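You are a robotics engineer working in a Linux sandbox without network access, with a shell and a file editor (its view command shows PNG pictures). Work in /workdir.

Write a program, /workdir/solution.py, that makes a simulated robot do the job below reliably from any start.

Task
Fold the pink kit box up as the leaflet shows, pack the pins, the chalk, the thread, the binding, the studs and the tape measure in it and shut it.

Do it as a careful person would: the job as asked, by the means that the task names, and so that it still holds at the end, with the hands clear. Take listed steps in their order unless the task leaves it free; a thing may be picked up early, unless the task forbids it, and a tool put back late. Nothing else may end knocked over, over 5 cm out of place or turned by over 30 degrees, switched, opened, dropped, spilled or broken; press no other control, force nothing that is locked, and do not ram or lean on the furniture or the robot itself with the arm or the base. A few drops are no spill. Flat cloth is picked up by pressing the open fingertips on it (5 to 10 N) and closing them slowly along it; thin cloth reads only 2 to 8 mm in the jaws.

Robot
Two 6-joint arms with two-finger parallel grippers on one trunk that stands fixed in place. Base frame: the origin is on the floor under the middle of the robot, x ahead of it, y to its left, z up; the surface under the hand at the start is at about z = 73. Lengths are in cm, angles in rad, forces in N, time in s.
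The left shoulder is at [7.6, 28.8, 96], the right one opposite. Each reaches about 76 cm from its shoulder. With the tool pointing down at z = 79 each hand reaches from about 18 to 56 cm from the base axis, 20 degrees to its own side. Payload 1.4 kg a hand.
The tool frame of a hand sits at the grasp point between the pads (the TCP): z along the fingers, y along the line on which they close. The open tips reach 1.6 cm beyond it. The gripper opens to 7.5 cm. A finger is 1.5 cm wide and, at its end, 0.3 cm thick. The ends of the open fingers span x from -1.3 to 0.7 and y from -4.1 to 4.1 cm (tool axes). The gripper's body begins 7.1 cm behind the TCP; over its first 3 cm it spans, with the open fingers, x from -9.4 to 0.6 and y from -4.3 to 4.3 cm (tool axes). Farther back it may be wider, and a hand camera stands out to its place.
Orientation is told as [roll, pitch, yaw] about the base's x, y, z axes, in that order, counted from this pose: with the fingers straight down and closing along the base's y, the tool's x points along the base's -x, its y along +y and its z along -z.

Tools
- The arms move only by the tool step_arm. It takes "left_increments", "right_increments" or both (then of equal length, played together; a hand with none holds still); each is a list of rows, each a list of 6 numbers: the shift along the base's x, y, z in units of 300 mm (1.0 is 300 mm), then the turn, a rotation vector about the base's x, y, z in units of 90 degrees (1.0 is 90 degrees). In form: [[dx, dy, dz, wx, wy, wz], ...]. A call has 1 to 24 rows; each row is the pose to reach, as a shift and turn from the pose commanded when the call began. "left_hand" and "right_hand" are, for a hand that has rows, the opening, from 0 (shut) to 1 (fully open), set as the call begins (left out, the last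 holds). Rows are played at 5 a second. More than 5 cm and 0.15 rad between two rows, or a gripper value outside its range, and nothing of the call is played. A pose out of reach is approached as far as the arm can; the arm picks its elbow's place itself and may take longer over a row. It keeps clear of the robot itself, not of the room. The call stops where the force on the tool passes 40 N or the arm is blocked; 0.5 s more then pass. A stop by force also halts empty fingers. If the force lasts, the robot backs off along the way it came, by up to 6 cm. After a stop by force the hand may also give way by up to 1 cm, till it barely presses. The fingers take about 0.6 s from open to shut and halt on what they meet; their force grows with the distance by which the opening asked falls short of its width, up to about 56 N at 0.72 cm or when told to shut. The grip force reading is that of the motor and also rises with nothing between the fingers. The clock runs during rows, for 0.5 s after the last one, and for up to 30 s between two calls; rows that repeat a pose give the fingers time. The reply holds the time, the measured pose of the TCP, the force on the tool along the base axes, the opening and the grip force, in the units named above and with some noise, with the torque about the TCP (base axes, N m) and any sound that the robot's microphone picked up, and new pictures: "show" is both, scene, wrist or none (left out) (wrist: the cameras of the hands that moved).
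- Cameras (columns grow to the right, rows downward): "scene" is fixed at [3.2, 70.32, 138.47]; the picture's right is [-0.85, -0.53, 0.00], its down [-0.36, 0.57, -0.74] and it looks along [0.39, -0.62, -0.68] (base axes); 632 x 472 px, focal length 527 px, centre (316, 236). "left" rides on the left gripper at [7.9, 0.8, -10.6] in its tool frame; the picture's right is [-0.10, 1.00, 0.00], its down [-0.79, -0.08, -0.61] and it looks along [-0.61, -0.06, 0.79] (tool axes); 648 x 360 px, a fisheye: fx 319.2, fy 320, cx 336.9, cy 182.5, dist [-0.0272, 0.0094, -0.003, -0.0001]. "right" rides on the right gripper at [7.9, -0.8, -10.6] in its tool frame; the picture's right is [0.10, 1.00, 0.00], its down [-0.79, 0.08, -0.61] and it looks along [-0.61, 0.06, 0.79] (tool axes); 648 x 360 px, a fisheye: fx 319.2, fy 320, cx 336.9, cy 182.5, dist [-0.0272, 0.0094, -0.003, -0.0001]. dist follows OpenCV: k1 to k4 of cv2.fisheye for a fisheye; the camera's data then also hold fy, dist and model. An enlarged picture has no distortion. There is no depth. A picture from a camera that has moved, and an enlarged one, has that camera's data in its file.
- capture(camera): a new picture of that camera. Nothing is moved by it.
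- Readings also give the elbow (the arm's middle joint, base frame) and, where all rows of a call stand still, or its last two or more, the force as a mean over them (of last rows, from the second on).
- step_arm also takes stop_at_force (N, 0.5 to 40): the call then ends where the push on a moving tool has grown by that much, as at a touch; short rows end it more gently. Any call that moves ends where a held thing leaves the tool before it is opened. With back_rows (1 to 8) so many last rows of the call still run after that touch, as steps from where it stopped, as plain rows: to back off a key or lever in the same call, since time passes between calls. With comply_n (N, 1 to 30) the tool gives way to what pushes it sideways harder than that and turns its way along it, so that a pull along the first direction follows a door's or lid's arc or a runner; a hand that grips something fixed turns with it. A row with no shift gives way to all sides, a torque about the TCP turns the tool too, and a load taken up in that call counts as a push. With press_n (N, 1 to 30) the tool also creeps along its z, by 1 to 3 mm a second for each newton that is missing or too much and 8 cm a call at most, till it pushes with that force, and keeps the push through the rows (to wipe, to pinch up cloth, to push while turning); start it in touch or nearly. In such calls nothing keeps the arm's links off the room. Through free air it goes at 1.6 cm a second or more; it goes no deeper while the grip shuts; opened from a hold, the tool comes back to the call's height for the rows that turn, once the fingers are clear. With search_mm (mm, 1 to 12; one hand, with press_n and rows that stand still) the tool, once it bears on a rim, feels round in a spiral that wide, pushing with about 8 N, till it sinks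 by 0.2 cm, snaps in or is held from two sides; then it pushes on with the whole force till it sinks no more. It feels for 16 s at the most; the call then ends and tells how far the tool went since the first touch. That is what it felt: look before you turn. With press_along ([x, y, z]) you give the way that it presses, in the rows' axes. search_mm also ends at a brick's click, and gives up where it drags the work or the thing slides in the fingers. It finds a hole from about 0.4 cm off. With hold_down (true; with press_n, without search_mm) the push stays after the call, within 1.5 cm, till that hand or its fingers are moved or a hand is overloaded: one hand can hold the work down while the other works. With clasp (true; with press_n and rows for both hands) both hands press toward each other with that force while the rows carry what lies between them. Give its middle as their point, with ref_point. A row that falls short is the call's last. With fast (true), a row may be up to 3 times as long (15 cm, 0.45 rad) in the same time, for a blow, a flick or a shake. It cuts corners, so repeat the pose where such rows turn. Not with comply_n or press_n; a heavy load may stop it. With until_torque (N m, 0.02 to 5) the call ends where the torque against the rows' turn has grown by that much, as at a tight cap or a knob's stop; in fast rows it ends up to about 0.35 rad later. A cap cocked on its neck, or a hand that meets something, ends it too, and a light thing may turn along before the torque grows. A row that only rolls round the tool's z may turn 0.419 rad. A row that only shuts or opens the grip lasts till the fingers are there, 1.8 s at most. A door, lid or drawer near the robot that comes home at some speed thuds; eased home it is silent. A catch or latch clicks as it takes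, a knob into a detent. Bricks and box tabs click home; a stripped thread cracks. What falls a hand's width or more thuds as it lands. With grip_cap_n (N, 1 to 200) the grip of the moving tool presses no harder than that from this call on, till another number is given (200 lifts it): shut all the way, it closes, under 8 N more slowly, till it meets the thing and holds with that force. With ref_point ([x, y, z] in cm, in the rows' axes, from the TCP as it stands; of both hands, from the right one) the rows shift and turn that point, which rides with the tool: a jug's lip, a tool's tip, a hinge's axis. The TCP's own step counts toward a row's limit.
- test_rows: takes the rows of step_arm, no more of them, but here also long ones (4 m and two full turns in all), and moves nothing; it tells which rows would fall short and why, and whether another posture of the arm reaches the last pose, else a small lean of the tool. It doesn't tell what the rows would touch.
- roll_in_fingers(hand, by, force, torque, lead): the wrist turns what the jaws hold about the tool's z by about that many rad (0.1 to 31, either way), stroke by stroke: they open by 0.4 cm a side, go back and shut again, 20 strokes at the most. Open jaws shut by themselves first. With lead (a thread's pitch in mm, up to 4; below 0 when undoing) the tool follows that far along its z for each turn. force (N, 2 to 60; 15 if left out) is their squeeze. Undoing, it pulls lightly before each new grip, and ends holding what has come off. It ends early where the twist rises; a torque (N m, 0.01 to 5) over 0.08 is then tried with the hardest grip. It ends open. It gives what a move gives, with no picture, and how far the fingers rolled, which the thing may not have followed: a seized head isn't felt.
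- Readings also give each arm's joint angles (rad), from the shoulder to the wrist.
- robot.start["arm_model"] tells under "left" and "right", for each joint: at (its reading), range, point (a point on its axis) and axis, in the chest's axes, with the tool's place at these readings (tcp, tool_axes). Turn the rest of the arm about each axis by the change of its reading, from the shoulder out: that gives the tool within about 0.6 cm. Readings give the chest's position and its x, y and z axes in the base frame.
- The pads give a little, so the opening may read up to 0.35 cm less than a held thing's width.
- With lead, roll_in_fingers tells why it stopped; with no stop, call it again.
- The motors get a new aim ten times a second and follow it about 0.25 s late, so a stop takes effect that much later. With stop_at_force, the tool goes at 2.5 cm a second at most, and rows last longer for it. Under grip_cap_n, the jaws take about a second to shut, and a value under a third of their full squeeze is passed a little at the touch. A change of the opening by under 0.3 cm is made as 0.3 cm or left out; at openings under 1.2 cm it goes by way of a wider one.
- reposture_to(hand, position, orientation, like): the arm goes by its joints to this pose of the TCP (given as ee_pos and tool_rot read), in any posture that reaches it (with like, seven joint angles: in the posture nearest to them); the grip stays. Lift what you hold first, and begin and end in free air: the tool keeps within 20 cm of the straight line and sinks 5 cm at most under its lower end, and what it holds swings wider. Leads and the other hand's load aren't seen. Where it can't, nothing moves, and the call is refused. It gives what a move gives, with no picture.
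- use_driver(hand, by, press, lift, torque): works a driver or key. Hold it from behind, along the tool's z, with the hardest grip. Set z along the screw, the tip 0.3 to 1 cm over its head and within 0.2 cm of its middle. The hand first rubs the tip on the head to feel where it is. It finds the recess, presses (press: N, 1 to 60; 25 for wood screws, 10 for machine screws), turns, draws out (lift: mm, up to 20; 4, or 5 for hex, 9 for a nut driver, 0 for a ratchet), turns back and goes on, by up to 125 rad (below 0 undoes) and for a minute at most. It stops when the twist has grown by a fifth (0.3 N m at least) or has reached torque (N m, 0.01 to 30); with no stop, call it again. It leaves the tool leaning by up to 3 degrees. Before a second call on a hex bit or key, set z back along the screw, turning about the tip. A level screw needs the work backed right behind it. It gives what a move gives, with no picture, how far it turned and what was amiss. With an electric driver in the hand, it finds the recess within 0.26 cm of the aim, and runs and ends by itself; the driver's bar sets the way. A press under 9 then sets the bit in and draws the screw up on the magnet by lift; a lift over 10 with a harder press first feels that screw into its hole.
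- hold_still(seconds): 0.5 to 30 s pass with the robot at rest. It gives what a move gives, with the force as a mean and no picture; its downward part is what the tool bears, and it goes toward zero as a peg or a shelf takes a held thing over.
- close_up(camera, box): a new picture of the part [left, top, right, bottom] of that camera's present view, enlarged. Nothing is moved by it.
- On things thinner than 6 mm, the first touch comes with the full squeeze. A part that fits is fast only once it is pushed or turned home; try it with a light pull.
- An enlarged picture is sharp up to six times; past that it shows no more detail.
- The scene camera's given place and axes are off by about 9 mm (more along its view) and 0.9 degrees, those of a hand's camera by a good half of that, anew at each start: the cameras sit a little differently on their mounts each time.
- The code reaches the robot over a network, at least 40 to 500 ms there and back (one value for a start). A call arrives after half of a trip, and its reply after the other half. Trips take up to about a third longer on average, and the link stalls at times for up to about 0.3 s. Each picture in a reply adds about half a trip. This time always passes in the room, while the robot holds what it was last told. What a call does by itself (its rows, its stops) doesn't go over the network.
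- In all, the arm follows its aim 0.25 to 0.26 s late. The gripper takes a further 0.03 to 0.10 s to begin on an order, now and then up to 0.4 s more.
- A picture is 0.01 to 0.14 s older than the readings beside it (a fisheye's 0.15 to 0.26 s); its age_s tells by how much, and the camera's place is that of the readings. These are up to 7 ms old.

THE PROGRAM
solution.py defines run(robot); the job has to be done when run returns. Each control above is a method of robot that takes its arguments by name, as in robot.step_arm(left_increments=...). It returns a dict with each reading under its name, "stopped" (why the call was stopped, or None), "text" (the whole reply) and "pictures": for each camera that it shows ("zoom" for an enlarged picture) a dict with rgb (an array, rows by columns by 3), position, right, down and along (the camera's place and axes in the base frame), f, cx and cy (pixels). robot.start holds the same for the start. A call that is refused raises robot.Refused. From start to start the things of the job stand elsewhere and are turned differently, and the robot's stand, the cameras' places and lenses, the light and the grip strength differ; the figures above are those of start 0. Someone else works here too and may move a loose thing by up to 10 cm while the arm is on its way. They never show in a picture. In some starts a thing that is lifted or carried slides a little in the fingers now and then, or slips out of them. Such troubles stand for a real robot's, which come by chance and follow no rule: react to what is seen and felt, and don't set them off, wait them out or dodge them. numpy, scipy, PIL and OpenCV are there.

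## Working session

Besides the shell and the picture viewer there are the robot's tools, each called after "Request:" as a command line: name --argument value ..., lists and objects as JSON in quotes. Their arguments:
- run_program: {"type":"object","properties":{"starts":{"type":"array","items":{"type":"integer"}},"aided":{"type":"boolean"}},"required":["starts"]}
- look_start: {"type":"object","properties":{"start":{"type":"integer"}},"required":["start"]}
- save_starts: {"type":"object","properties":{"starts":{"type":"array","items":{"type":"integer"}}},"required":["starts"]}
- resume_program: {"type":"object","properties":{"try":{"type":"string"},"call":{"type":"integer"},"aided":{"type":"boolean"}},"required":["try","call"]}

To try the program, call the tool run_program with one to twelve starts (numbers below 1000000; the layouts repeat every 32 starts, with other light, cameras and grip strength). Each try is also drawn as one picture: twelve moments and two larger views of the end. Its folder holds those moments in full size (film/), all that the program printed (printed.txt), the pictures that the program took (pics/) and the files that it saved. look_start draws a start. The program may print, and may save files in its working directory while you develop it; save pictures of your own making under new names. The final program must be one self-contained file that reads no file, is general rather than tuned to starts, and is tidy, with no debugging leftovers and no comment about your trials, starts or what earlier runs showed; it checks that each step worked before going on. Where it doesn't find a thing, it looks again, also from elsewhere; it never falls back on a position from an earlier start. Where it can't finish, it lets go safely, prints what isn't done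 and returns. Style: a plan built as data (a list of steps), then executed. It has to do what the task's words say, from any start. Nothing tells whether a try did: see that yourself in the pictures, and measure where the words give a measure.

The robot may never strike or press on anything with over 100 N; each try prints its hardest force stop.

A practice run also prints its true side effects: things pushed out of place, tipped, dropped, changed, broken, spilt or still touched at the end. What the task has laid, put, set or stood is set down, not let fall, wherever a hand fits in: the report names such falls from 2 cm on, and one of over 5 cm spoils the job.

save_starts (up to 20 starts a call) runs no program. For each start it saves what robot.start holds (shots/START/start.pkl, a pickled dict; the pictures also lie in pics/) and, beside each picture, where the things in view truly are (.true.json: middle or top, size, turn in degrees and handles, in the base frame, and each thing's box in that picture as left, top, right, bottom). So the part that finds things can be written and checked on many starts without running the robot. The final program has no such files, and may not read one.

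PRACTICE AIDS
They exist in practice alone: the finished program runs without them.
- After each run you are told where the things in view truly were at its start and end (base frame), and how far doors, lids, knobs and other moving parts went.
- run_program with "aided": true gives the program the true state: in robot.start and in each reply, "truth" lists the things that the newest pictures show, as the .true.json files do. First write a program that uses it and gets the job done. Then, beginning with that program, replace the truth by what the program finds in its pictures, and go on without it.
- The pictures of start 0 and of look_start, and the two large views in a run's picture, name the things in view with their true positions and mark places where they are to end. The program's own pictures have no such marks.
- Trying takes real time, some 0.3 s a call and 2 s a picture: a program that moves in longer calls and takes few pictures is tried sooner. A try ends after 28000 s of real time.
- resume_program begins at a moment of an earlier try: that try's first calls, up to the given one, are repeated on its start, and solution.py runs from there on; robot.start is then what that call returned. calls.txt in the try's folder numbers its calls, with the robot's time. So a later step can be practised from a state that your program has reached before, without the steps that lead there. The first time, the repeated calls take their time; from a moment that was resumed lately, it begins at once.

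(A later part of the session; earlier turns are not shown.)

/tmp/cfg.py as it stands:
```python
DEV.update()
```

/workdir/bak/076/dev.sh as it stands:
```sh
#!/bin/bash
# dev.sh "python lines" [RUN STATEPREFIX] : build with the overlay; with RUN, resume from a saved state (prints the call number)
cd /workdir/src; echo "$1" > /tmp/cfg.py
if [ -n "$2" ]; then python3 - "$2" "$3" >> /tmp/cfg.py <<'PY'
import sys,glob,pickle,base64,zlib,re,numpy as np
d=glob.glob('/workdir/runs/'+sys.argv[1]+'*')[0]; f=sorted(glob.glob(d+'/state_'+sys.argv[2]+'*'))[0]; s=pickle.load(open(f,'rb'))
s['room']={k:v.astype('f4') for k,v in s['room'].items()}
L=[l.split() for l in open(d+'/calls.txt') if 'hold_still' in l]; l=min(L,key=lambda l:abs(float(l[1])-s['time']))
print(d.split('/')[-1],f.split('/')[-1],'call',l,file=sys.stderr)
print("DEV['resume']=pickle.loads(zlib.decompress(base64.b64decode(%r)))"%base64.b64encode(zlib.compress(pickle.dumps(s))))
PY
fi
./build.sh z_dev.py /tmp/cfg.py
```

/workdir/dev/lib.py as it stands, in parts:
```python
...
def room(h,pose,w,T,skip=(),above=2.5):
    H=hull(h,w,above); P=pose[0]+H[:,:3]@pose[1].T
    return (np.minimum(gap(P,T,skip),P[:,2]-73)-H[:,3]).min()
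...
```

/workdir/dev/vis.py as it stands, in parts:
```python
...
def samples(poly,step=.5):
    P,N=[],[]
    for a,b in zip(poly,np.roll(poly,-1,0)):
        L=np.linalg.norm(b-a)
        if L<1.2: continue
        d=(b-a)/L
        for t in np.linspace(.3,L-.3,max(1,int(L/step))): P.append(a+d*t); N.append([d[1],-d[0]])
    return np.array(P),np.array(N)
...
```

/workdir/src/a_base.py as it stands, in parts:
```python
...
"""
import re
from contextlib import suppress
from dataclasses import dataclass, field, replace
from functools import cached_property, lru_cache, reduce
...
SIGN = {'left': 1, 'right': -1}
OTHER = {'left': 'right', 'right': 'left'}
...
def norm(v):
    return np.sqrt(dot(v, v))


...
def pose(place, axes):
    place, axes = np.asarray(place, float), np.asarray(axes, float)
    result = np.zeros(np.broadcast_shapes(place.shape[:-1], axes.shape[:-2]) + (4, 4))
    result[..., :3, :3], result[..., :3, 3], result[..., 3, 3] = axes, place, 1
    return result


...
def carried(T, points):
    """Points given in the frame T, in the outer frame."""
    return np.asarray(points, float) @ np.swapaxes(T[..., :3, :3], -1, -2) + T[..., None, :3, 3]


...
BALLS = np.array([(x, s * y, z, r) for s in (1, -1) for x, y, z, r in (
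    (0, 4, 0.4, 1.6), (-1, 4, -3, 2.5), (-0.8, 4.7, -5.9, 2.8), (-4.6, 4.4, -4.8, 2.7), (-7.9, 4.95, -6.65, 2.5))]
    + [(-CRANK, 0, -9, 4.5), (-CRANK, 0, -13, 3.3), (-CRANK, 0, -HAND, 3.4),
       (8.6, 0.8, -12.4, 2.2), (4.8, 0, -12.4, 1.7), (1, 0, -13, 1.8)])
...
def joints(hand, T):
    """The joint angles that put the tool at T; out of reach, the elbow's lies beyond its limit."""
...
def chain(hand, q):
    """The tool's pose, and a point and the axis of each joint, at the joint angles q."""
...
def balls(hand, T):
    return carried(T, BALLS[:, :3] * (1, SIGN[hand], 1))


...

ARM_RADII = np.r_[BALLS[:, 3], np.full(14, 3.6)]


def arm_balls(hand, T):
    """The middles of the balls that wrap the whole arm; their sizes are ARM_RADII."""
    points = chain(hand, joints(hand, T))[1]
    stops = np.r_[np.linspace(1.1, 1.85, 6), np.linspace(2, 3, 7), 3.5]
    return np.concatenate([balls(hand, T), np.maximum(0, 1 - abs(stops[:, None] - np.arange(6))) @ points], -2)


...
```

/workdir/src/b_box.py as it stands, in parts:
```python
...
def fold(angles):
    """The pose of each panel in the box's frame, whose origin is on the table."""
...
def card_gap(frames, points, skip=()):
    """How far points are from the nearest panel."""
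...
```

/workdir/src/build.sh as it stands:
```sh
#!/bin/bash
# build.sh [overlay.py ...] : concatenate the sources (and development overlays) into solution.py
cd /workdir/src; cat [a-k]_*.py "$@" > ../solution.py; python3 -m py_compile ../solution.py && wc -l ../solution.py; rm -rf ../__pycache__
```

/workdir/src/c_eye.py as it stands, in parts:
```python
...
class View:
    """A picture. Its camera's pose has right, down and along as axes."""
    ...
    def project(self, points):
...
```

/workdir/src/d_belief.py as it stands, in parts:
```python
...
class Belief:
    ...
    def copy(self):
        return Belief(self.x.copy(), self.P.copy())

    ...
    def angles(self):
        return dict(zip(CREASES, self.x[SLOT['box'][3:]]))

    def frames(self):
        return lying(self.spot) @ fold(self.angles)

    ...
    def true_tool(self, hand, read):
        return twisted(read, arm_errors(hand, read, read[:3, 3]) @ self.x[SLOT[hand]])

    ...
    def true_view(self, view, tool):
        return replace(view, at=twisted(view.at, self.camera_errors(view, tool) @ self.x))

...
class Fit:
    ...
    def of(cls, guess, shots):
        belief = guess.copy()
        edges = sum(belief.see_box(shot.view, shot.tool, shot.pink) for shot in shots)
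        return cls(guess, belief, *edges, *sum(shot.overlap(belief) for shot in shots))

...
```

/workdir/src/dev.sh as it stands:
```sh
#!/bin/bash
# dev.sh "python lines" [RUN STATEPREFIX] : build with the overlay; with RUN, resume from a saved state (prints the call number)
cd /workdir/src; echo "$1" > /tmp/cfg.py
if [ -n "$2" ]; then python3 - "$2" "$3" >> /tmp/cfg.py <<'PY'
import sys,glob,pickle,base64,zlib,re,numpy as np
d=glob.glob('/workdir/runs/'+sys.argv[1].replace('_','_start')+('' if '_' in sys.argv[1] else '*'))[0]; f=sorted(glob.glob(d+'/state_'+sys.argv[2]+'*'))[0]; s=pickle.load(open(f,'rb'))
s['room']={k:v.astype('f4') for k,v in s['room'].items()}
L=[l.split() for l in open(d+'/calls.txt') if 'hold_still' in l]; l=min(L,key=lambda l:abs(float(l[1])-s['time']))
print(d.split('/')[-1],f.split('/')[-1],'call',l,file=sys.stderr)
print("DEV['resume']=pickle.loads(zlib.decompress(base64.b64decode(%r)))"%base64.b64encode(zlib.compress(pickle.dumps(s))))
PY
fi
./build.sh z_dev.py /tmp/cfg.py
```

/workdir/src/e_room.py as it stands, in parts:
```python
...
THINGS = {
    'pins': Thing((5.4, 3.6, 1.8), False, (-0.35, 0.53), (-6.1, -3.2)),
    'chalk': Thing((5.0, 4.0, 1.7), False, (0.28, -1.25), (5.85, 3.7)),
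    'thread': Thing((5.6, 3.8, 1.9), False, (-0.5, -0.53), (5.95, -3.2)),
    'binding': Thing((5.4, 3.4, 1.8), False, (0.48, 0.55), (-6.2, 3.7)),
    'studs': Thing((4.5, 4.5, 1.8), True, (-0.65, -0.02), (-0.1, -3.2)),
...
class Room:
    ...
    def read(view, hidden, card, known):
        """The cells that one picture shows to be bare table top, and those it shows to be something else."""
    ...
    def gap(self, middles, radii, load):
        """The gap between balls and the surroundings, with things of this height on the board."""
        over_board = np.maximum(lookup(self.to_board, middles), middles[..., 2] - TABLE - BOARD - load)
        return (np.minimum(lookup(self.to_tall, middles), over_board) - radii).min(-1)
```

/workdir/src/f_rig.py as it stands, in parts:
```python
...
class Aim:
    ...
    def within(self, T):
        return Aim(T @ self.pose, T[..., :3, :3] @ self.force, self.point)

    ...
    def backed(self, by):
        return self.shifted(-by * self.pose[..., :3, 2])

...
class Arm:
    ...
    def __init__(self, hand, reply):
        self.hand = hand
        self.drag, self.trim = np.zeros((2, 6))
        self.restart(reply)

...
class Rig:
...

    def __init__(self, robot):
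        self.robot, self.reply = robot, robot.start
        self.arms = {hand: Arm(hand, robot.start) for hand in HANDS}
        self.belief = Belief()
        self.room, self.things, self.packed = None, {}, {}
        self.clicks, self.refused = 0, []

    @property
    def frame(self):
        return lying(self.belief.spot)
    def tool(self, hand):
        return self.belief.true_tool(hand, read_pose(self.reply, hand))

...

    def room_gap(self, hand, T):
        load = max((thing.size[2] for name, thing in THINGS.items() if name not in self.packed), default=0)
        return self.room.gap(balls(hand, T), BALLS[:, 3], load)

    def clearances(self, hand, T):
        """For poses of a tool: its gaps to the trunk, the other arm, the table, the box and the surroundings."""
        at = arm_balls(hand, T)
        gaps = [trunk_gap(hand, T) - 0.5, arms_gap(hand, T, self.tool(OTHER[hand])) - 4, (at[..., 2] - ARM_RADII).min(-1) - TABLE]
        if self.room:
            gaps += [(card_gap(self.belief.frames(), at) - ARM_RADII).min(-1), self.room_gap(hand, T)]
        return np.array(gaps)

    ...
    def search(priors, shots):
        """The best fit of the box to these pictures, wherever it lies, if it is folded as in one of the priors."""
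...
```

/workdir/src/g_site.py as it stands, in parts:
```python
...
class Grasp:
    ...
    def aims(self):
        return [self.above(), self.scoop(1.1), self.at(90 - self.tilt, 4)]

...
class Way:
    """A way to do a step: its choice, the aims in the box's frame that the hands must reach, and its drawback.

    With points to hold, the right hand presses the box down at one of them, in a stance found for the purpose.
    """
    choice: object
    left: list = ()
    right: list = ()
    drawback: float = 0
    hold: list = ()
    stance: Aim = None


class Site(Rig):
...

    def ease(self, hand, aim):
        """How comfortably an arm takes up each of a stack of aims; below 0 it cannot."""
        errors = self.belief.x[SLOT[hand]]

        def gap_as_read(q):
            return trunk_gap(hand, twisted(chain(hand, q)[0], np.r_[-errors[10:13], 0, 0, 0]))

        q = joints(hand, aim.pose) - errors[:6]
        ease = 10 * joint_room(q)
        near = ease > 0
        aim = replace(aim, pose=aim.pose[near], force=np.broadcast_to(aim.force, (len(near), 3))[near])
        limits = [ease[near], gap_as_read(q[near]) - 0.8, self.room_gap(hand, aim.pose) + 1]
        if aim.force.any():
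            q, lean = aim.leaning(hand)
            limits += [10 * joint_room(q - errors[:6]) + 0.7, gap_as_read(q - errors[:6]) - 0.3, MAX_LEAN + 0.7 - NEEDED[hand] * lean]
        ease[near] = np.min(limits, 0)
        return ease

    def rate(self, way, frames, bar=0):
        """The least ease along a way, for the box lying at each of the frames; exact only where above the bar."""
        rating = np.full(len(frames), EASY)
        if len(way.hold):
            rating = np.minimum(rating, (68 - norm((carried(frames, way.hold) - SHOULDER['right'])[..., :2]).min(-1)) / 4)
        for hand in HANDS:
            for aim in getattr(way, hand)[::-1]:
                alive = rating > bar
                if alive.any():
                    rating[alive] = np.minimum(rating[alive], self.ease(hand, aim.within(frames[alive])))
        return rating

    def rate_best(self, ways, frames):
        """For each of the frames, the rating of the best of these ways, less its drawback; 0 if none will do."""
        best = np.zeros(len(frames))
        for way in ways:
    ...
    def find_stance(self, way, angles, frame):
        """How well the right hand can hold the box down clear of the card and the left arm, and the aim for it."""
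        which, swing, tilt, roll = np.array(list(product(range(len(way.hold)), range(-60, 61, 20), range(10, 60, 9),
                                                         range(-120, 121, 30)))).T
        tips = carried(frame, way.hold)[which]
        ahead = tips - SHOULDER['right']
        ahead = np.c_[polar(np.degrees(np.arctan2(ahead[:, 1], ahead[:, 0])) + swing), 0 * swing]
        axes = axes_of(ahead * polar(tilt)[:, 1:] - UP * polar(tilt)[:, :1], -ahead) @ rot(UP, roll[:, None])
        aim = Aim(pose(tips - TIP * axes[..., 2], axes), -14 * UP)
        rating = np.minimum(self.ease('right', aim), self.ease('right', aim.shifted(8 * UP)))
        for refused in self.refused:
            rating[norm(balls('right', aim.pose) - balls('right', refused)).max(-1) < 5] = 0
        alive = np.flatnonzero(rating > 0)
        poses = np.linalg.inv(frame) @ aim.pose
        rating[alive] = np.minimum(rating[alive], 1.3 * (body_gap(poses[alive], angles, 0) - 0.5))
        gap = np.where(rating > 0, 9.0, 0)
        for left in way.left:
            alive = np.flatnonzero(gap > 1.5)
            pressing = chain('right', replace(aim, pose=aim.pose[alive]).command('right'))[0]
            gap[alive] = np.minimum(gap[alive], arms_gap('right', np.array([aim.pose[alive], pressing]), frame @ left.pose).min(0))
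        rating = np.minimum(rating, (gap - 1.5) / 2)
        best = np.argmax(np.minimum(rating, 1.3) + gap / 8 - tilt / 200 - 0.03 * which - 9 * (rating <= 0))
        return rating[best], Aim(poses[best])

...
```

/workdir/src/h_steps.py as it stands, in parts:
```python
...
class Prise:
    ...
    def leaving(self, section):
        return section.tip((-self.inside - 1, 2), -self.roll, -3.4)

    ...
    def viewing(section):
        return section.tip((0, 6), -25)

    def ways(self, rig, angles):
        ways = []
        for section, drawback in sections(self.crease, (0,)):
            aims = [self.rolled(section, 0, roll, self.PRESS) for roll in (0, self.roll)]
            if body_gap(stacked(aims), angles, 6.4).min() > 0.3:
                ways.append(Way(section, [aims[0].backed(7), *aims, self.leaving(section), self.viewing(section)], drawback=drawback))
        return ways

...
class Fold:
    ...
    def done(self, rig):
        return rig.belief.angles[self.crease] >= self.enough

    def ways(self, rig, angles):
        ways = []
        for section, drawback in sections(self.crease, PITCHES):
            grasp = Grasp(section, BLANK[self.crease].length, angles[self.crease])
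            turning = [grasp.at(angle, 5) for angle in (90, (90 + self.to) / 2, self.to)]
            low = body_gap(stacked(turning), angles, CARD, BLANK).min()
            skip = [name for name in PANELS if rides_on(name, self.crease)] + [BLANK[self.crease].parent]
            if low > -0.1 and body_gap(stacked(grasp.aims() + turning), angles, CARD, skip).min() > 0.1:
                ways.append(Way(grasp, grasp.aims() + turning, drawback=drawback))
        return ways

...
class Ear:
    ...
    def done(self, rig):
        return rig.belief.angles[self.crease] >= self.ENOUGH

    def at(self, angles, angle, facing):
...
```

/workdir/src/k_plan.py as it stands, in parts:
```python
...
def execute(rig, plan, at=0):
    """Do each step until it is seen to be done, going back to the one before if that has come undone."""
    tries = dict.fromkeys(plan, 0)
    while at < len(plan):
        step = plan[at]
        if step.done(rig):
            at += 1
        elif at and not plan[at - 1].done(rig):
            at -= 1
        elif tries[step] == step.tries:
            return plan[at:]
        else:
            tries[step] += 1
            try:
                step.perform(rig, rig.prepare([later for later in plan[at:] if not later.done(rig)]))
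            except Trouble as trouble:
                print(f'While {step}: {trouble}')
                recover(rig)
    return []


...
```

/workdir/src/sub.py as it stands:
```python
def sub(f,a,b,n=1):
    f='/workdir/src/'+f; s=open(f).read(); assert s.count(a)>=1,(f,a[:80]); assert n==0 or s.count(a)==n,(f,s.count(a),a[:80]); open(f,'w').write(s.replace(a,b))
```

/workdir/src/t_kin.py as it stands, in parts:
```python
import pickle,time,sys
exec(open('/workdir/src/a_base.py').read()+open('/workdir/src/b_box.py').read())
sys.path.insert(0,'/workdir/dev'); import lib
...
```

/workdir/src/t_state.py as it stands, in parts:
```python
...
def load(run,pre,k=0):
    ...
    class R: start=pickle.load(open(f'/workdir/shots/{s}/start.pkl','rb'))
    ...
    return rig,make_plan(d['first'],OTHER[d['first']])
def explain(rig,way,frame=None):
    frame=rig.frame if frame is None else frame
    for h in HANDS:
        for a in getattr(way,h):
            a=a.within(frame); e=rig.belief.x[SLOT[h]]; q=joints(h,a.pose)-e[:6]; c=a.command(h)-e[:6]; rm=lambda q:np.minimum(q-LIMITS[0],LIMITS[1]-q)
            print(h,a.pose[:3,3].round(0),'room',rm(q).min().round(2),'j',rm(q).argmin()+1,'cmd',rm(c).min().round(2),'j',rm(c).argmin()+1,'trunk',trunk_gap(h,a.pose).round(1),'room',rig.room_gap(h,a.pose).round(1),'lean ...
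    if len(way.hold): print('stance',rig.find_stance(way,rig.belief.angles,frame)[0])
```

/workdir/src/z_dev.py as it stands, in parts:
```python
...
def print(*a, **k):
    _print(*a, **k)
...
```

Request:
resume_program --try "079_start40" --call 385 --aided true

```text
start 40: the program ran to its end; ended at 1001 s after 43 calls; force stops 0; side effects: kit box right dust is still touched; kit box left dust is still touched; picture: runs/080_start40/film.png
truly, at the start (base frame, cm): pink kit box middle [36.0, 25.1, 73.1], turned 16.0 degrees; pins middle [38.5, -30.1, 74.8], turned 114.0 degrees; pink kit box inside top [36.0, 25.3, 73.3], turned 16.0 degrees; chalk middle [43.7, -18.0, 74.7], turned 104.0 degrees; thread middle [55.4, -24.0, 74.8], turned 118.0 degrees; binding middle [52.2, -15.0, 74.8], turned 107.0 degrees; studs middle [35.2, -21.0, 74.8], turned 110.0 degrees; tape measure middle [46.9, -26.9, 74.8], turned 110.0 degrees; pink kit box left front ear middle [26.5, 11.1, 73.1], turned to -0.0 degrees (shut 90.0, open 0.0); pink kit box inner wall middle [40.5, 9.8, 73.1], turned to -0.0 degrees (shut 90.0, open 0.0); pink kit box wall top middle [39.8, 12.3, 73.1], turned to -0.0 degrees (shut 90.0, open 0.0); small work board middle [45.3, -22.5, 73.4], turned 110.0 degrees; pink kit box front wall middle [39.0, 15.0, 73.1], turned to -0.0 degrees (shut 90.0, open 0.0); pink kit box left side middle [23.5, 21.4, 73.1], turned to 0.0 degrees (shut 90.0, open 0.0); pink kit box right front ear middle [51.6, 18.5, 73.1], turned to -0.0 degrees (shut 90.0, open 0.0); pink kit box right side middle [48.5, 28.8, 73.1], turned to 0.0 degrees (shut 90.0, open 0.0)
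truly, at the end (base frame, cm): pink kit box middle [57.6, 46.9, 73.3], turned 118.0 degrees; pins middle [38.5, -30.1, 74.8], turned 114.0 degrees; pink kit box inside top [57.5, 46.8, 73.5], turned 118.0 degrees; chalk middle [43.7, -18.0, 74.7], turned 104.0 degrees; thread middle [55.4, -24.0, 74.8], turned 118.0 degrees; binding middle [52.2, -15.0, 74.8], turned 107.0 degrees; studs middle [35.2, -21.0, 74.8], turned 110.0 degrees; tape measure middle [46.9, -26.9, 74.8], turned 110.0 degrees; pink kit box right lid wing middle [35.1, 44.6, 74.3], turned to 151.1 degrees (shut 90.0, open 0.0); pink kit box lid middle [39.4, 37.2, 73.3], turned to 0.1 degrees (shut 90.0, open 0.0); pink kit box lid flap middle [30.9, 32.7, 73.3], turned to 0.4 degrees (shut 90.0, open 0.0); pink kit box back wall middle [48.3, 41.9, 73.3], turned to -0.1 degrees (shut 90.0, open 0.0); pink kit box right back ear middle [47.0, 50.2, 75.8], turned to 90.0 degrees (shut 90.0, open 0.0); pink kit box left lid wing middle [43.8, 28.2, 75.0], turned to 95.5 degrees (shut 90.0, open 0.0); pink kit box left back ear middle [54.3, 36.0, 75.6], turned to 85.6 degrees (shut 90.0, open 0.0); pink kit box right side middle [52.6, 56.3, 75.9], turned to 89.4 degrees (shut 90.0, open 0.0)
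truly, parts that move: pink kit box left front ear turns from 90 (shut) to 0 (open) degrees: -0 at the start, -20.3 to 147.4 on the way, 89.9 at the end; pink kit box inner wall turns from 90 (shut) to 0 (open) degrees: -0 at the start, -0.1 to 124.9 on the way, 100.2 at the end; pink kit box wall top turns from 90 (shut) to 0 (open) degrees: -0 at the start, -0.1 to 80.5 on the way, 78.8 at the end; pink kit box front wall turns from 90 (shut) to 0 (open) degrees: -0 at the start, -0.2 to 90.6 on the way, 89.5 at the end; pink kit box left side turns from 90 (shut) to 0 (open) degrees: 0 at the start, 0 to 144.9 on the way, 88.7 at the end; pink kit box right front ear turns from 90 (shut) to 0 (open) degrees: -0 at the start, -19.6 to 154.3 on the way, 89.6 at the end; pink kit box right side turns from 90 (shut) to 0 (open) degrees: 0 at the start, 0 to 144.6 on the way, 89.4 at the end; pink kit box back wall turns from 90 (shut) to 0 (open) degrees: -0 at the start, -0.8 to 0.4 on the way, -0.1 at the end
stopped
cpu 2
```

```bash
cd /workdir; W=260 ./det 080_40; cat pv; ./pv 080_40 990 1001
```

```text
972 == 14 folding the right wing ([10.2, 23.3], 1, 0) 2.0
977 see l 0.99 (57,48,119) e[0.3 0.4 0.5]
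984 * 57 [-83. 77. 0. 182. 80. 100. -40.] [-83. 78. 183. 75. 106. -40.] [-0.7 0.4] 118.0 lw=94 l=0 lf=0 rw=55 l: F[1 0 4] w0.23 off[-0.3 -0.1 0. ]
986 * 68 [-74. 68. 0. 191. 70. 117. -27.] [-73. 68. 192. 66. 123. -27.] [-0.7 0.4] 118.0 lw=94 l=0 lf=0 rw=66 l: F[2 0 5] w0.23 off[-0.3 -0.2 0.1]
988 * 79 [-64. 61. 0. 196. 64. 135. -15.] [-63. 62. 198. 61. 139. -15.] [-0.7 0.4] 118.0 lw=94 l=-0 lf=0 rw=77 l: F[1 -3 5] w0.23 off[-0.4 -0.2 0.2]
990 * 90 [-52. 59. 0. 198. 62. 153. -4.] [-52. 60. 200. 58. 157. -4.] [-0.8 0.5] 118.0 lw=94 l=0 lf=0 rw=88 l: F[1 1 6] w0.23 off[-0.5 -0.2 0.2]
991 * 101 [-42. 60. 0. 197. 63. 172. 7.] [-41. 63. 198. 60. 174. 8.] [-0.8 0.5] 118.0 lw=94 l=0 lf=0 rw=99 l: F[0 0 7] w0.23 off[-0.6 -0.3 0.3]
993 * 112 [-31. 65. 0. 194. 67. 191. 19.] [-31. 69. 194. 64. 191. 20.] [-0.8 0.5] 118.0 lw=94 l=-0 lf=0 rw=110 l: F[0 3 8] w0.23 off[-0.6 -0.3 0.3]
994 * 123 [-22. 75. 0. 186. 76. 208. 32.] [-22. 78. 186. 71. 207. 33.] [-0.8 0.5] 118.0 lw=94 l=0 lf=0 rw=121 l: F[-1 0 6] w0.23 off[-0.7 -0.3 0.2]
996 * 134 [-14. 87. 0. 174. 89. 224. 46.] [-14. 90. 175. 84. 222. 49.] [-0.8 0.5] 118.0 lw=94 l=0 lf=0 rw=132 l: F[0 1 8] w0.23 off[-0.7 -0.3 0.1]
998 * 145 [-7. 103. 0. 160. 109. 238. 64.] [-8. 106. 160. 102. 235. 67.] [-0.8 0.5] 118.0 lw=94 l=0 lf=0 rw=144 l: F[0 1 7] w0.23 off[-0.8 -0.3 0.1]
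1000 * 156 [-4. 119. 0. 139. 133. 247. 83.] [-4. 125. 140. 127. 247. 90.] [-0.9 -0.2] 118.0 1 lw=96 l=0 lf=0 rw=151 l: F[4 4 7] w0.23 off[-0.9 -0.8 0.5]
stopped
cpu 2
#!/usr/bin/env python3
# pv RUN name... : tile pictures of a run (prefix match) into /tmp/a.png
import sys,glob,cv2,os,numpy as np
if os.path.exists('/tmp/a.png'): os.remove('/tmp/a.png')
d=glob.glob('/workdir/runs/'+sys.argv[1].replace('_','_start')+('' if '_' in sys.argv[1] else '*'))[0]; ims=[]
for a in sys.argv[2:]:
    for f in sorted(glob.glob(f'{d}/pics/{a}*.png')):
        i=cv2.imread(f); i=cv2.resize(i,(648,int(648*len(i)/i.shape[1]))); i=i[:360] if len(i)<=360 else cv2.copyMakeBorder(cv2.resize(i,(482,360)),0,0,0,166,0); cv2.putText(i,f.split('/')[-1][:-4],(5,20),0,.6,(0,255,0),2); ims.append(i)
ims+=[0*ims[0]]*(len(ims)%2); cv2.imwrite('/tmp/a.png',np.vstack([np.hstack(ims[i:i+2]) for i in range(0,len(ims),2)]))Traceback (most recent call last):
  File "/workdir/./pv", line 9, in <module>
    ims+=[0*ims[0]]*(len(ims)%2); cv2.imwrite('/tmp/a.png',np.vstack([np.hstack(ims[i:i+2]) for i in range(0,len(ims),2)]))
            ~~~^^^
IndexError: list index out of range
```

View /tmp/a.png

```text
The path /tmp/a.png does not exist. Please provide a valid path.
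```

```bash
cd /workdir; ls runs/080_start40/ runs/080_start40/pics | tail -22; cat > pz <<'EOF'
#!/usr/bin/env python3
# pz FILE... : tile any pictures into /tmp/a.png (2 or 3 a row)
import sys,cv2,os,numpy as np
if os.path.exists('/tmp/a.png'): os.remove('/tmp/a.png')
ims=[]; n=int(os.environ.get('N',2)); W=int(os.environ.get('S',640))
for f in sys.argv[1:]:
    i=cv2.imread(f); H=W*3//4; s=min(W/i.shape[1],H/len(i)); i=cv2.resize(i,None,fx=s,fy=s,interpolation=cv2.INTER_AREA)[:H,:W]; i=cv2.copyMakeBorder(i,0,H-len(i),0,W-i.shape[1],0); cv2.putText(i,f.split('/')[-1][:-4],(5,20),0,.6,(0,255,0),2); ims.append(i)
ims+=[0*ims[0]]*(-len(ims)%n); cv2.imwrite('/tmp/a.png',np.vstack([np.hstack(ims[i:i+n]) for i in range(0,len(ims),n)]))
EOF
chmod +x pz; ./pz $(ls runs/080_start40/z*.png | tail -2)
```

```text
465_left.json
465_left.png
466_scene.json
466_scene.png
467_zoom.json
467_zoom.png
469_scene.json
469_scene.png
470_left.json
470_left.png
471_scene.json
471_scene.png
472_zoom.json
472_zoom.png
474_scene.json
474_scene.png
475_left.json
475_left.png
476_scene.json
476_scene.png
477_zoom.json
477_zoom.png
```

View /tmp/a.png

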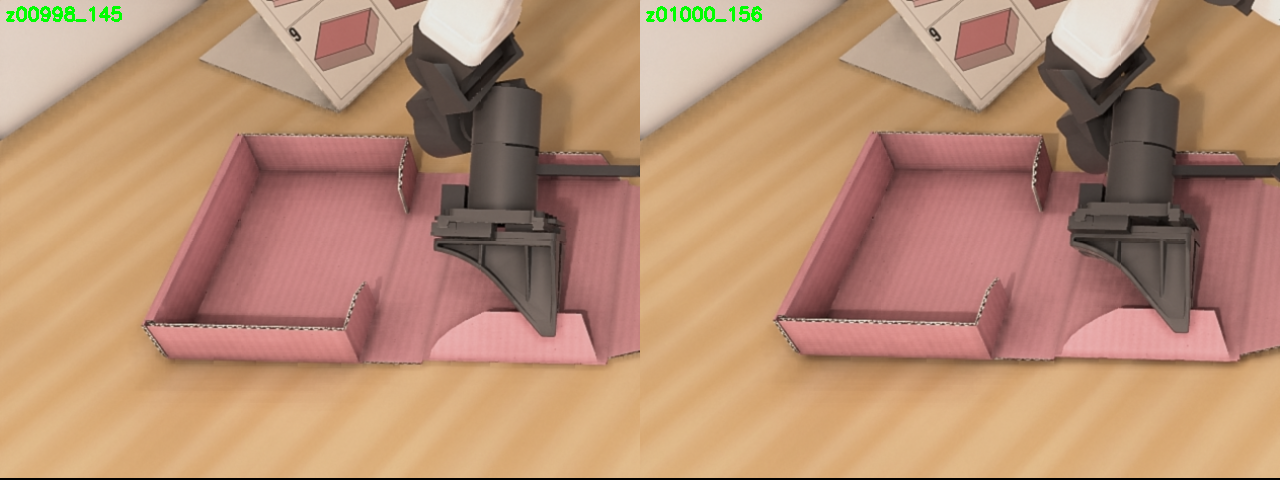

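```bash
cd /workdir; cat > /tmp/x.py <<'EOF'
exec(open('/workdir/src/t_state.py').read())
import json
rig,plan=load('079_40','14',0)
print(open('/workdir/runs/080_start40/pics/477_zoom.json').read()[:600])
def draw(name,q):
    j=json.load(open(f'/workdir/runs/080_start40/pics/{name}.json')); im=cv2.imread(f'/workdir/runs/080_start40/pics/{name}.png')
    j=j.get('camera',j) if isinstance(j.get('camera'),dict) else j
    j['rgb']=im[...,::-1]; v=rig.belief.true_view(View.of('scene',j),None)
    T=rig.belief.true_tool('left',chain('left',q)[0]); T,P,A=chain('left',joints('left',T)); im=im.copy()
    def c(p,r,col): u=v.project(p); cv2.circle(im,tuple(int(a) for a in u),max(1,int(r*v.focal[0]/norm(p-v.origin))),col,1)
    for p,r in zip(arm_balls('left',T),ARM_RADII): c(p,r,(0,255,0))
    for k in range(-8,9,2): c(P[4]+k*A[4],.15,(0,0,255) if k>0 else (255,0,0))
    for k in range(-6,7,2): c(P[3]+k*A[3],.15,(0,255,255))
    print(P[3:5],A[4]); return im
a=draw('477_zoom',np.array([-.04,1.19,1.39,1.33,2.47,.83])); cv2.imwrite('/tmp/a.png',cv2.resize(a,None,fx=1.6,fy=1.6))
EOF
python3 /tmp/x.py
```

```text
{"position": [-3.95, 78.67, 145.91], "right": [-0.8701, -0.4928, 0.0], "down": [-0.3549, 0.6267, -0.6937], "along": [0.3418, -0.6036, -0.7203], "f": 1021.7, "cx": 713.6, "cy": 160.3, "age_s": 0.047}
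[[50.04 31.75 88.53]
 [45.29 31.56 82.86]] [ 0.76  0.03 -0.64]
```

View /tmp/a.png

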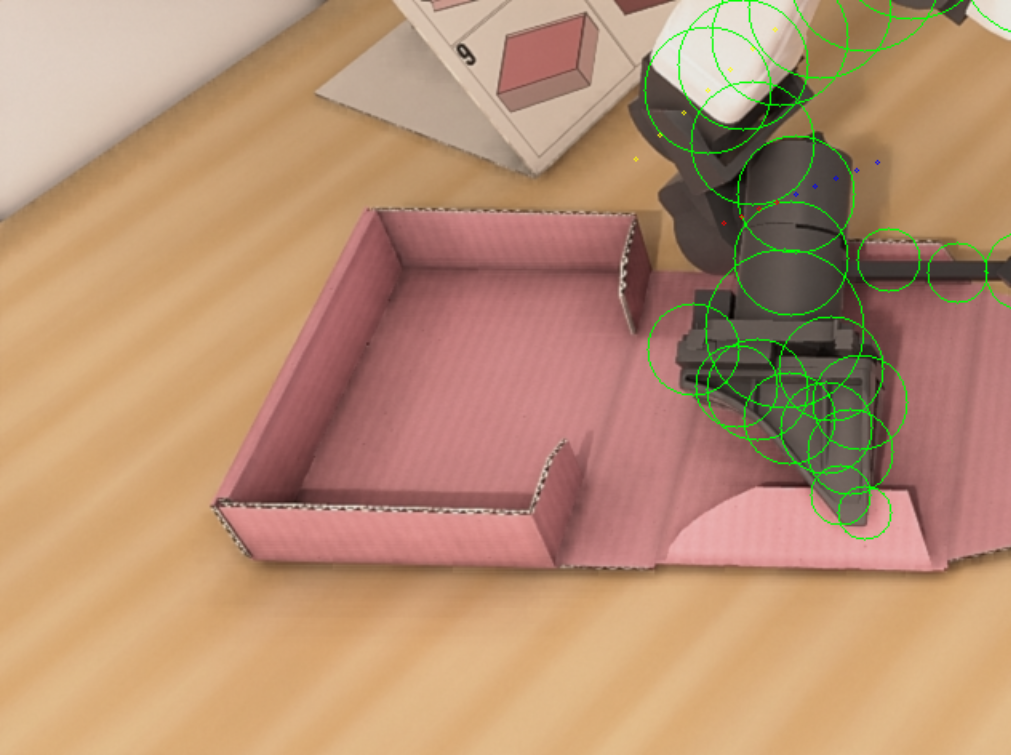

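```bash
cd /workdir; cat > /tmp/x.py <<'EOF'
exec(open('/workdir/src/t_state.py').read())
S=pickle.load(open('/workdir/runs/045_start28/samples.pkl','rb')); D=[]
for ps,R,pr,Rr,t in S:
    m=re.search(r'left hand would fall short: row ([\d, ]+) \(row (\d+): ([^;]*); short by ([\d.]+)',t)
    if 'right hand would fall' in t: continue
    if not m: D.append((pose(ps[-1],R),pose(pr,Rr),0)); continue
    k=int(m.group(2))
    if 'other arm' in m.group(3) and k>1: D+=[(pose(ps[k-2],R),pose(pr,Rr),0),(pose(ps[k-1],R),pose(pr,Rr),1)]
L=np.array([d[2] for d in D]); TL=np.array([d[0] for d in D]); TR=np.array([d[1] for d in D]); print(len(L),L.sum())
def body(h,T,sg,ks):
    _,P,A=chain(h,joints(h,T)); return np.concatenate([arm_balls(h,T)]+[(P[:,4]+k*sg*A[:,4])[:,None] for k in ks],1)
for sl,sr,ks in ((1,-1,()),(1,-1,(4.5,7)),(1,1,(4.5,7)),(-1,1,(4.5,7))):
    A=body('left',TL,sl,ks); B=body('right',TR,sr,ks); r=np.r_[ARM_RADII,[3.3]*len(ks)]
    M=norm(A[:,:,None]-B[:,None]); d=(M-r[:,None]-r).min((1,2))
    print(sl,sr,ks,*[np.percentile(d[L==l],[0,2,10,25,50,75,90,98,100]).round(1) for l in (0,1)],sep='\n  ')
EOF
python3 /tmp/x.py
```

```text
811 352
1
  -1
  ()
  [-6.1 -5.  -4.  -3.4 -2.2 -0.3  1.7  4.5  6.3]
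  [-6.2 -5.1 -4.  -3.4 -2.3 -0.5  1.3  4.1  5.3]
1
  -1
  (4.5, 7)
  [-6.1 -5.  -4.  -3.4 -2.2 -0.7  0.1  1.2  3.1]
  [-6.2 -5.1 -4.  -3.4 -2.3 -1.2 -0.4  0.4  0.8]
1
  1
  (4.5, 7)
  [-6.1 -5.1 -4.  -3.4 -2.2 -0.4  1.3  4.2  6.3]
  [-6.3 -5.1 -4.1 -3.4 -2.3 -0.6  1.   4.   5.3]
-1
  1
  (4.5, 7)
  [-6.1 -5.  -4.  -3.4 -2.2 -0.4  1.7  4.4  6.3]
  [-6.2 -5.1 -4.  -3.4 -2.3 -0.5  1.3  4.1  5.3]
```

```bash
cd /workdir/src
cat > /tmp/ed.py <<'EOF'
exec(open('/workdir/src/sub.py').read())
sub('a_base.py','''ARM_RADII = np.r_[BALLS[:, 3], np.full(14, 3.6)]


def arm_balls(hand, T):
    """The middles of the balls that wrap the whole arm; their sizes are ARM_RADII."""
    points = chain(hand, joints(hand, T))[1]
    stops = np.r_[np.linspace(1.1, 1.85, 6), np.linspace(2, 3, 7), 3.5]
    return np.concatenate([balls(hand, T), np.maximum(0, 1 - abs(stops[:, None] - np.arange(6))) @ points], -2)
''','''MOTOR = 3.3
ARM_RADII = np.r_[BALLS[:, 3], MOTOR, MOTOR, np.full(14, 3.6)]


def motor_balls(hand, points, axes):
    """The middles of the balls that wrap the motor standing out from the wrist, given the arm's joints."""
    return points[..., 4:5, :] + SIGN[hand] * axes[..., 4:5, :] * np.array([[4.5], [7]])


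def arm_balls(hand, T):
    """The middles of the balls that wrap the whole arm; their sizes are ARM_RADII."""
    _, points, axes = chain(hand, joints(hand, T))
    stops = np.r_[np.linspace(1.1, 1.85, 6), np.linspace(2, 3, 7), 3.5]
    links = np.maximum(0, 1 - abs(stops[:, None] - np.arange(6))) @ points
    return np.concatenate([balls(hand, T), motor_balls(hand, points, axes), links], -2)
''')
sub('f_rig.py','''    def room_gap(self, hand, T):
        load = max((thing.size[2] for name, thing in THINGS.items() if name not in self.packed), default=0)
        return self.room.gap(balls(hand, T), BALLS[:, 3], load)
''','''    def room_gap(self, middles, radii):
        return self.room.gap(middles, radii, max((thing.size[2] for name, thing in THINGS.items() if name not in self.packed), default=0))
''')
sub('f_rig.py','''self.room_gap(hand, T)]''','''self.room_gap(balls(hand, T), BALLS[:, 3])]''')
sub('f_rig.py','''self.tool(OTHER[hand])) - 4,''','''self.tool(OTHER[hand])) - 1.5,''')
sub('g_site.py','''self.room_gap(hand, aim.pose) + 1]''','''self.room_gap(balls(hand, aim.pose), BALLS[:, 3]) + 1]''')
sub('t_state.py','''rig.room_gap(h,a.pose)''','''rig.room_gap(balls(h,a.pose),BALLS[:,3])''')
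sub('g_site.py','''    def rate(self, way, frames, bar=0):''','''    def wrist_ease(self, hand, T, frames, card):
        """How well the wrist's motor clears the table, the surroundings and the card, with the box at each of the frames."""
        motor = motor_balls(hand, *chain(hand, joints(hand, T))[1:])
        local = carried(np.linalg.inv(frames), motor)
        gaps = np.minimum(card_gap(card, local), local[..., 2]).min(-1) - MOTOR
        return np.minimum(gaps - 0.5, self.room_gap(motor, MOTOR))

    def rate(self, way, frames, bar=0):''')
sub('g_site.py','''aim.within(frames[alive])))
        return rating
''','''aim.within(frames[alive])))
                    if way.card is not None and aim.pose[2, 2] > -0.75:
                        alive = rating > bar
                        rating[alive] = np.minimum(rating[alive], self.wrist_ease(hand, frames[alive] @ aim.pose, frames[alive], way.card))
        return rating
''')
sub('g_site.py','''    stance: Aim = None
''','''    stance: Aim = None
    card: np.ndarray = None
''')
sub('g_site.py','''in a stance found for the purpose.
''','''in a stance found for the purpose.
    With the poses of the card's panels, a wrist that comes low has to keep clear of them.
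''')
sub('h_steps.py','''ways.append(Way(grasp, grasp.aims() + turning, drawback=drawback))''','''ways.append(Way(grasp, grasp.aims() + turning, drawback=drawback, card=fold(angles)))''')
sub('h_steps.py','''                ways.append(Way(section, [aims[0].backed(7), *aims, self.leaving(section), self.viewing(section)], drawback=drawback))''','''                aims = [aims[0].backed(7), *aims, self.leaving(section), self.viewing(section)]
                ways.append(Way(section, aims, drawback=drawback, card=fold(angles)))''')
sub('g_site.py','''        gap = np.where(rating > 0, 9.0, 0)''','''        gap = np.where(rating > 0, 6.0, 0)''')
sub('g_site.py','''np.flatnonzero(gap > 1.5)''','''np.flatnonzero(gap > 0)''')
sub('g_site.py','''(gap - 1.5) / 2)''','''gap / 2)''')
sub('h_steps.py','''        return rig.belief.angles[self.crease] >= self.enough
''','''        return rig.belief.angles[self.crease] >= self.enough - rig.lenience(self)
''')
sub('h_steps.py','''        return rig.belief.angles[self.crease] >= self.ENOUGH
''','''        return rig.belief.angles[self.crease] >= self.ENOUGH - rig.lenience(self)
''')
sub('g_site.py','''    def ease(self, hand, aim):''','''    def __init__(self, robot):
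        super().__init__(robot)
        self.tries = Counter()

    def lenience(self, step):
        """The degrees by which a fold may fall short, once doing it again has not helped."""
        return 3 * max(0, self.tries[step] - 1)

    def ease(self, hand, aim):''')
sub('a_base.py','''import re
''','''import re
from collections import Counter
''')
sub('k_plan.py','''    tries = dict.fromkeys(plan, 0)
''','')
sub('k_plan.py','''tries[step]''','''rig.tries[step]''',2)
EOF
python3 /tmp/ed.py; ./build.sh; (python3 t_plan.py 8 3 9 19 > /tmp/p1.txt 2>&1 &  python3 t_plan.py 7 6 12 24 > /tmp/p2.txt 2>&1; wait); cat /tmp/p1.txt /tmp/p2.txt
```

```text
2325 ../solution.py
8 [36.7 25.5 16.4]: >drag(37,9,16) Pr >drag(51,37,16) >(33,29,-98) Fo Pr Fo Ea0.8 >(39,27,-176) Ea Pr Ra Ro Ea Ea >(59,43,112) Pr Fo Pr >(59,49,118) Fo0.7 >(33,7,4) Pr Fo Pa Pa Pa Pa Pa Pa >(31,11,4) Cr Sh 8 legs 66 s
3 [ 36.3  22.3 -50. ]: Pr0.8 >(32,30,-98) Fo Pr Fo0.7 Ea0.9 >(52,22,-158) Ea Pr >(44,20,-134) Ra Ro0.9 >(44,40,-176) Ea Ea >(62,32,82) Pr Fo Pr Fo >(36,14,10) Pr Fo Pa Pa Pa Pa Pa Pa >(32,16,10) Cr0.5 Sh0.5 7 legs 53 s
9 [ 37.8  16.1 -76. ]: Pr Fo >(38,26,-106) Pr Fo Ea0.7 >(38,26,176) Ea Pr Ra Ro Ea Ea >(62,20,68) Pr Fo0.8 Pr0.8 Fo >(38,2,8) Pr Fo Pa Pa Pa Pa Pa Pa >(34,12,8) Cr Sh 5 legs 33 s
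19 [47.1 24.2 41.9]: Pr0.8 Fo0.8 >(41,24,84) Pr Fo >(33,34,180) Ea >(35,34,180) Ea Pr >(33,34,-162) Ra0.8 Ro0.8 Ea Ea >(57,36,90) Pr Fo Pr Fo >(33,12,6) Pr Fo Pa Pa Pa Pa Pa Pa Cr Sh 6 legs 36 s
7 [ 29.7   8.9 -70.9]: >drag(34,31,-71) Pr Fo Pr Fo >(38,27,-179) Ea Ea Pr Ra Ro Ea Ea >(60,35,103) Pr Fo Pr >(54,1,49) Fo >(36,5,7) Pr Fo Pa Pa Pa Pa Pa Pa >(30,9,1) Cr Sh 6 legs 39 s
6 [ 33.6  21.  -93. ]: Pr Fo Pr >(34,31,-93) Fo Ea0.8 >(38,29,177) Ea Pr Ra Ro Ea Ea >(62,31,81) Pr Fo Pr Fo >(34,7,3) Pr Fo Pa Pa Pa Pa Pa Pa >(34,13,9) Cr Sh 5 legs 39 s
12 [44.6 22.8 11.1]: Pr0.9 >(37,25,71) Fo Pr Fo >(39,27,179) Ea Ea Pr Ra Ro Ea Ea >(63,29,77) Pr Fo Pr0.9 Fo >(37,5,-1) Pr Fo Pa Pa Pa Pa Pa Pa >(33,11,5) Cr Sh 5 legs 41 s
24 [ 45.9  26.2 -21.6]: Pr0.6 >(34,30,-94) Fo Pr Fo >(36,28,170) Ea Ea Pr Ra Ro Ea >(48,14,44) Ea Pr >(62,24,74) Fo Pr Fo >(36,4,8) Pr Fo Pa Pa Pa Pa Pa Pa >(30,10,2) Cr Sh 6 legs 51 s
```

```bash
cd /workdir; src/dev.sh "DEV.update(stop=9,once=1,trace=[8],only=('front wall','wall top','inner'),hands=('left',))" 079_35 08_066
```

```text
2440 ../solution.py079_start35 state_08_0669.3.pkl call ['253', '669.3', 's', 'hold_still']
```

Request:
resume_program --try "079_start35" --call 253 --aided true

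```text
start 35: the program ran to its end; ended at 747 s after 63 calls; force stops 0; side effects: none; picture: runs/081_start35/film.png
truly, at the start (base frame, cm): pink kit box middle [35.7, 22.5, 73.1], turned -50.0 degrees; pins middle [30.2, -7.4, 74.8], turned 30.0 degrees; pink kit box inside top [35.9, 22.6, 73.3], turned -50.0 degrees; chalk middle [42.8, -11.2, 74.7], turned 20.0 degrees; thread middle [38.2, -23.5, 74.8], turned 34.0 degrees; binding middle [46.8, -19.2, 74.8], turned 23.0 degrees; studs middle [38.8, -3.1, 74.8], turned 26.0 degrees; tape measure middle [34.4, -15.3, 74.8], turned 26.0 degrees; pink kit box right front ear middle [35.8, 5.6, 73.1], turned to -0.0 degrees (shut 90.0, open 0.0); pink kit box front wall middle [27.6, 15.7, 73.1], turned to -0.0 degrees (shut 90.0, open 0.0); pink kit box wall top middle [25.5, 14.0, 73.1], turned to -0.0 degrees (shut 90.0, open 0.0); pink kit box inner wall middle [23.4, 12.3, 73.1], turned to -0.0 degrees (shut 90.0, open 0.0); pink kit box right side middle [44.1, 12.5, 73.1], turned to 0.0 degrees (shut 90.0, open 0.0); small work board middle [38.5, -13.3, 73.4], turned 26.0 degrees; pink kit box left front ear middle [19.1, 25.7, 73.1], turned to -0.0 degrees (shut 90.0, open 0.0); pink kit box right back ear middle [52.2, 19.2, 73.1], turned to 0.0 degrees (shut 90.0, open 0.0)
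truly, at the end (base frame, cm): pink kit box middle [31.5, 36.8, 73.1], turned -157.0 degrees; pink kit box inside top [31.5, 36.6, 73.3], turned -157.0 degrees; binding middle [46.8, -19.2, 74.8], turned 23.0 degrees; studs middle [38.8, -3.1, 74.8], turned 26.0 degrees; pink kit box wall top middle [28.4, 44.0, 78.0], turned to 78.8 degrees (shut 90.0, open 0.0); pink kit box right front ear middle [21.2, 40.9, 75.6], turned to 89.6 degrees (shut 90.0, open 0.0); pink kit box inner wall middle [28.5, 43.7, 75.7], turned to 100.2 degrees (shut 90.0, open 0.0); pink kit box front wall middle [28.2, 44.3, 75.6], turned to 89.5 degrees (shut 90.0, open 0.0); pink kit box right side middle [21.6, 32.6, 75.6], turned to 88.7 degrees (shut 90.0, open 0.0); pink kit box right back ear middle [25.5, 22.8, 75.5], turned to -7.5 degrees (shut 90.0, open 0.0); pink kit box back wall middle [35.7, 27.1, 73.2], turned to 0.1 degrees (shut 90.0, open 0.0); pink kit box left side middle [41.3, 41.0, 75.6], turned to 88.7 degrees (shut 90.0, open 0.0); pink kit box left back ear middle [45.7, 31.5, 75.5], turned to -5.2 degrees (shut 90.0, open 0.0); pink kit box lid middle [39.6, 17.9, 73.2], turned to -0.1 degrees (shut 90.0, open 0.0); pink kit box right lid wing middle [28.7, 12.8, 73.2], turned to 0.2 degrees (shut 90.0, open 0.0); pink kit box left lid wing middle [50.8, 22.3, 73.2], turned to 0.3 degrees (shut 90.0, open 0.0)
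truly, parts that move: pink kit box right front ear turns from 90 (shut) to 0 (open) degrees: -0 at the start, -18.8 to 154.7 on the way, 89.6 at the end; pink kit box front wall turns from 90 (shut) to 0 (open) degrees: -0 at the start, -0.2 to 90.6 on the way, 89.5 at the end; pink kit box wall top turns from 90 (shut) to 0 (open) degrees: -0 at the start, -0.5 to 80.3 on the way, 78.8 at the end; pink kit box inner wall turns from 90 (shut) to 0 (open) degrees: -0 at the start, -0.2 to 125.5 on the way, 100.2 at the end; pink kit box right side turns from 90 (shut) to 0 (open) degrees: 0 at the start, 0 to 144.3 on the way, 88.7 at the end; pink kit box left front ear turns from 90 (shut) to 0 (open) degrees: -0 at the start, -16 to 147.5 on the way, 89.6 at the end; pink kit box right back ear turns from 90 (shut) to 0 (open) degrees: 0 at the start, -19.1 to 0.3 on the way, -7.5 at the end; pink kit box back wall turns from 90 (shut) to 0 (open) degrees: -0 at the start, -1.8 to 0.3 on the way, 0.1 at the end
stopped
cpu 6
```

```bash
cd /workdir; ./det 081_35; grep -h -B3 -A0 "click" runs/079_start*/detail.txt | cut -c1-110 | grep -v "^--" | head -50
```

```text
671 == 8 locking the inner wall ([5.0, -8.2], 1, 0) 0.7
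681 see r 0.82 (32,37,-157) e[0.5 -0.2 -0. ]
683 * hold:1422 [0.4 -0.4] -157.0 fw=47 l: F[-2 1 1] w3.0 off[0.1 0. 0.2]
689 * hold:1423 [0.4 -0.4] -157.0 fw=47 l: F[-1 1 2] w3.0 off[0.1 0.1 0.2]
694 see l 0.88 (32,37,-157) e[0.6 -0.3 -0. ] iw=24/20
696 * perf:1834 [0.4 -0.5] -157.0 fw=47 wt=1 iw=20 l: F[-1 -1 1] w3.92 off[0. -0. -0.]
702 * perf:1836 [0.4 -0.5] -157.0 fw=91 wt=22 iw=85 l: F[0 -1 7] w3.92 off[-0.1 0.3 0. ]
704 * perf:1836 [0.4 -0.5] -157.0 fw=88 wt=19 iw=113 l: F[-1 1 6] w3.4 off[-0.1 0.2 -0.1]
707 * perf:1836 [0.4 -0.5] -157.0 fw=90 wt=19 iw=122 l: F[1 0 7] w2.72 off[-0.1 0.5 -0.1]
710 * perf:1836 [0.4 -0.5] -157.0 fw=90 wt=29 iw=125 l: F[1 2 13] w1.98 off[-0.1 0.4 0.4]
712 * perf:1836 [0.4 -0.5] -157.0 fw=90 wt=47 iw=124 l: F[1 2 10] w1.32 off[-0.2 0.2 0.6]
715 * perf:1837 [0.4 -0.5] -157.0 fw=91 wt=56 iw=123 l: F[-1 1 7] w0.8 off[-0.2 -0. 0.4]
717 * perf:1838 [0.4 -0.5] -157.0 fw=90 wt=50 iw=121 l: F[-2 1 4] w1.36 off[-0.1 0.2 -0.1]
720 * perf:1839 [0.4 -0.5] -157.0 fw=90 wt=49 iw=121 l: F[2 2 -2] w1.36 off[-0.1 0.2 -0.3]
724 * perf:1840 [0.4 -0.5] -157.0 fw=90 wt=53 iw=122 l: F[3 0 0] w1.06 off[-0.1 0.1 -0.3]
731 ['heard: click, click']
731 * perf:1844 [0.4 -0.5] -157.0 fw=90 wt=80 iw=100 l: F[0 -1 25] w0.96 off[-0.1 -0. 0.2]
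734 * perf:1845 [0.4 -0.5] -157.0 fw=90 wt=80 iw=100 l: F[5 0 -2] w0.96 off[-0. -0. -0.6]
736 * perf:1846 [0.4 -0.5] -157.0 fw=90 wt=79 iw=100 l: F[-1 0 -2] w2.96 off[-0.1 -0. -0.5]
740 * perf:1847 [0.4 -0.5] -157.0 fw=90 wt=79 iw=100 l: F[-2 0 1] w2.96 off[-0.3 -0. -0.1]
744 * lift:1433 [0.4 -0.5] -157.0 fw=90 wt=79 iw=100 l: F[-2 0 0] w2.96 off[-0.3 -0. -0.1]
744 see lrs 0.96 (32,37,-157) e[0.6 -0.3 -0.3] fw=89/90 wt=80/79 iw=100/100 ls=91/89
stopped
cpu 6
995 == 8 locking the inner wall ([5.0, -8.2], 1, 0) 0.8
1008 see r 0.81 !lfe1/13 (31,36,-157) e[ 0.6 -0.3 -1. ]
1019 see l 0.88 (31,36,-157) e[ 0.6 -0.3 -1. ]
1056 ['heard: click, click']
691 == 8 locking the inner wall ([5.0, -8.2], 1, 0) 1.0
702 see r 0.83 (42,30,-172) e[0.9 0.6 0.6]
713 see l 0.92 (42,29,-172) e[1.  0.6 0.7]
747 ['heard: click, click']
740 see l 0.89 (38,31,-178) e[0.3 0.4 0.6]
753 STOP stopped in row 5 (left hand): the held thing left the tool; the commanded pose is now the measured on
754 STOP stopped in row 1 (left hand): the held thing left the tool; the commanded pose is now the measured on
777 ['heard: click, click']
696 see r 0.91 (41,27,176) e[-0.   0.8  0.6]
707 see l 0.98 (41,27,176) e[0.  0.8 0.6]
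720 STOP stopped in row 5 (left hand): the held thing left the tool; the commanded pose is now the measured on
754 ['heard: click, click']
624 == 8 locking the inner wall ([5.0, -8.2], 1, 0) 1.8
635 see r 0.87 (39,28,178) e[0.7 0.4 0.4] iw=23/17
645 see l 0.95 (39,28,179) e[0.5 0.4 0.6]
678 ['heard: click, click']
770 == 8 locking the inner wall ([5.0, -8.2], 1, 0) 1.2
779 see r 0.86 (39,31,-175) e[-0.   0.2 -0. ]
790 see l 0.87 !lfe2/11 (39,31,-175) e[-0.1  0.1 -0.1]
828 ['heard: click, click']
```

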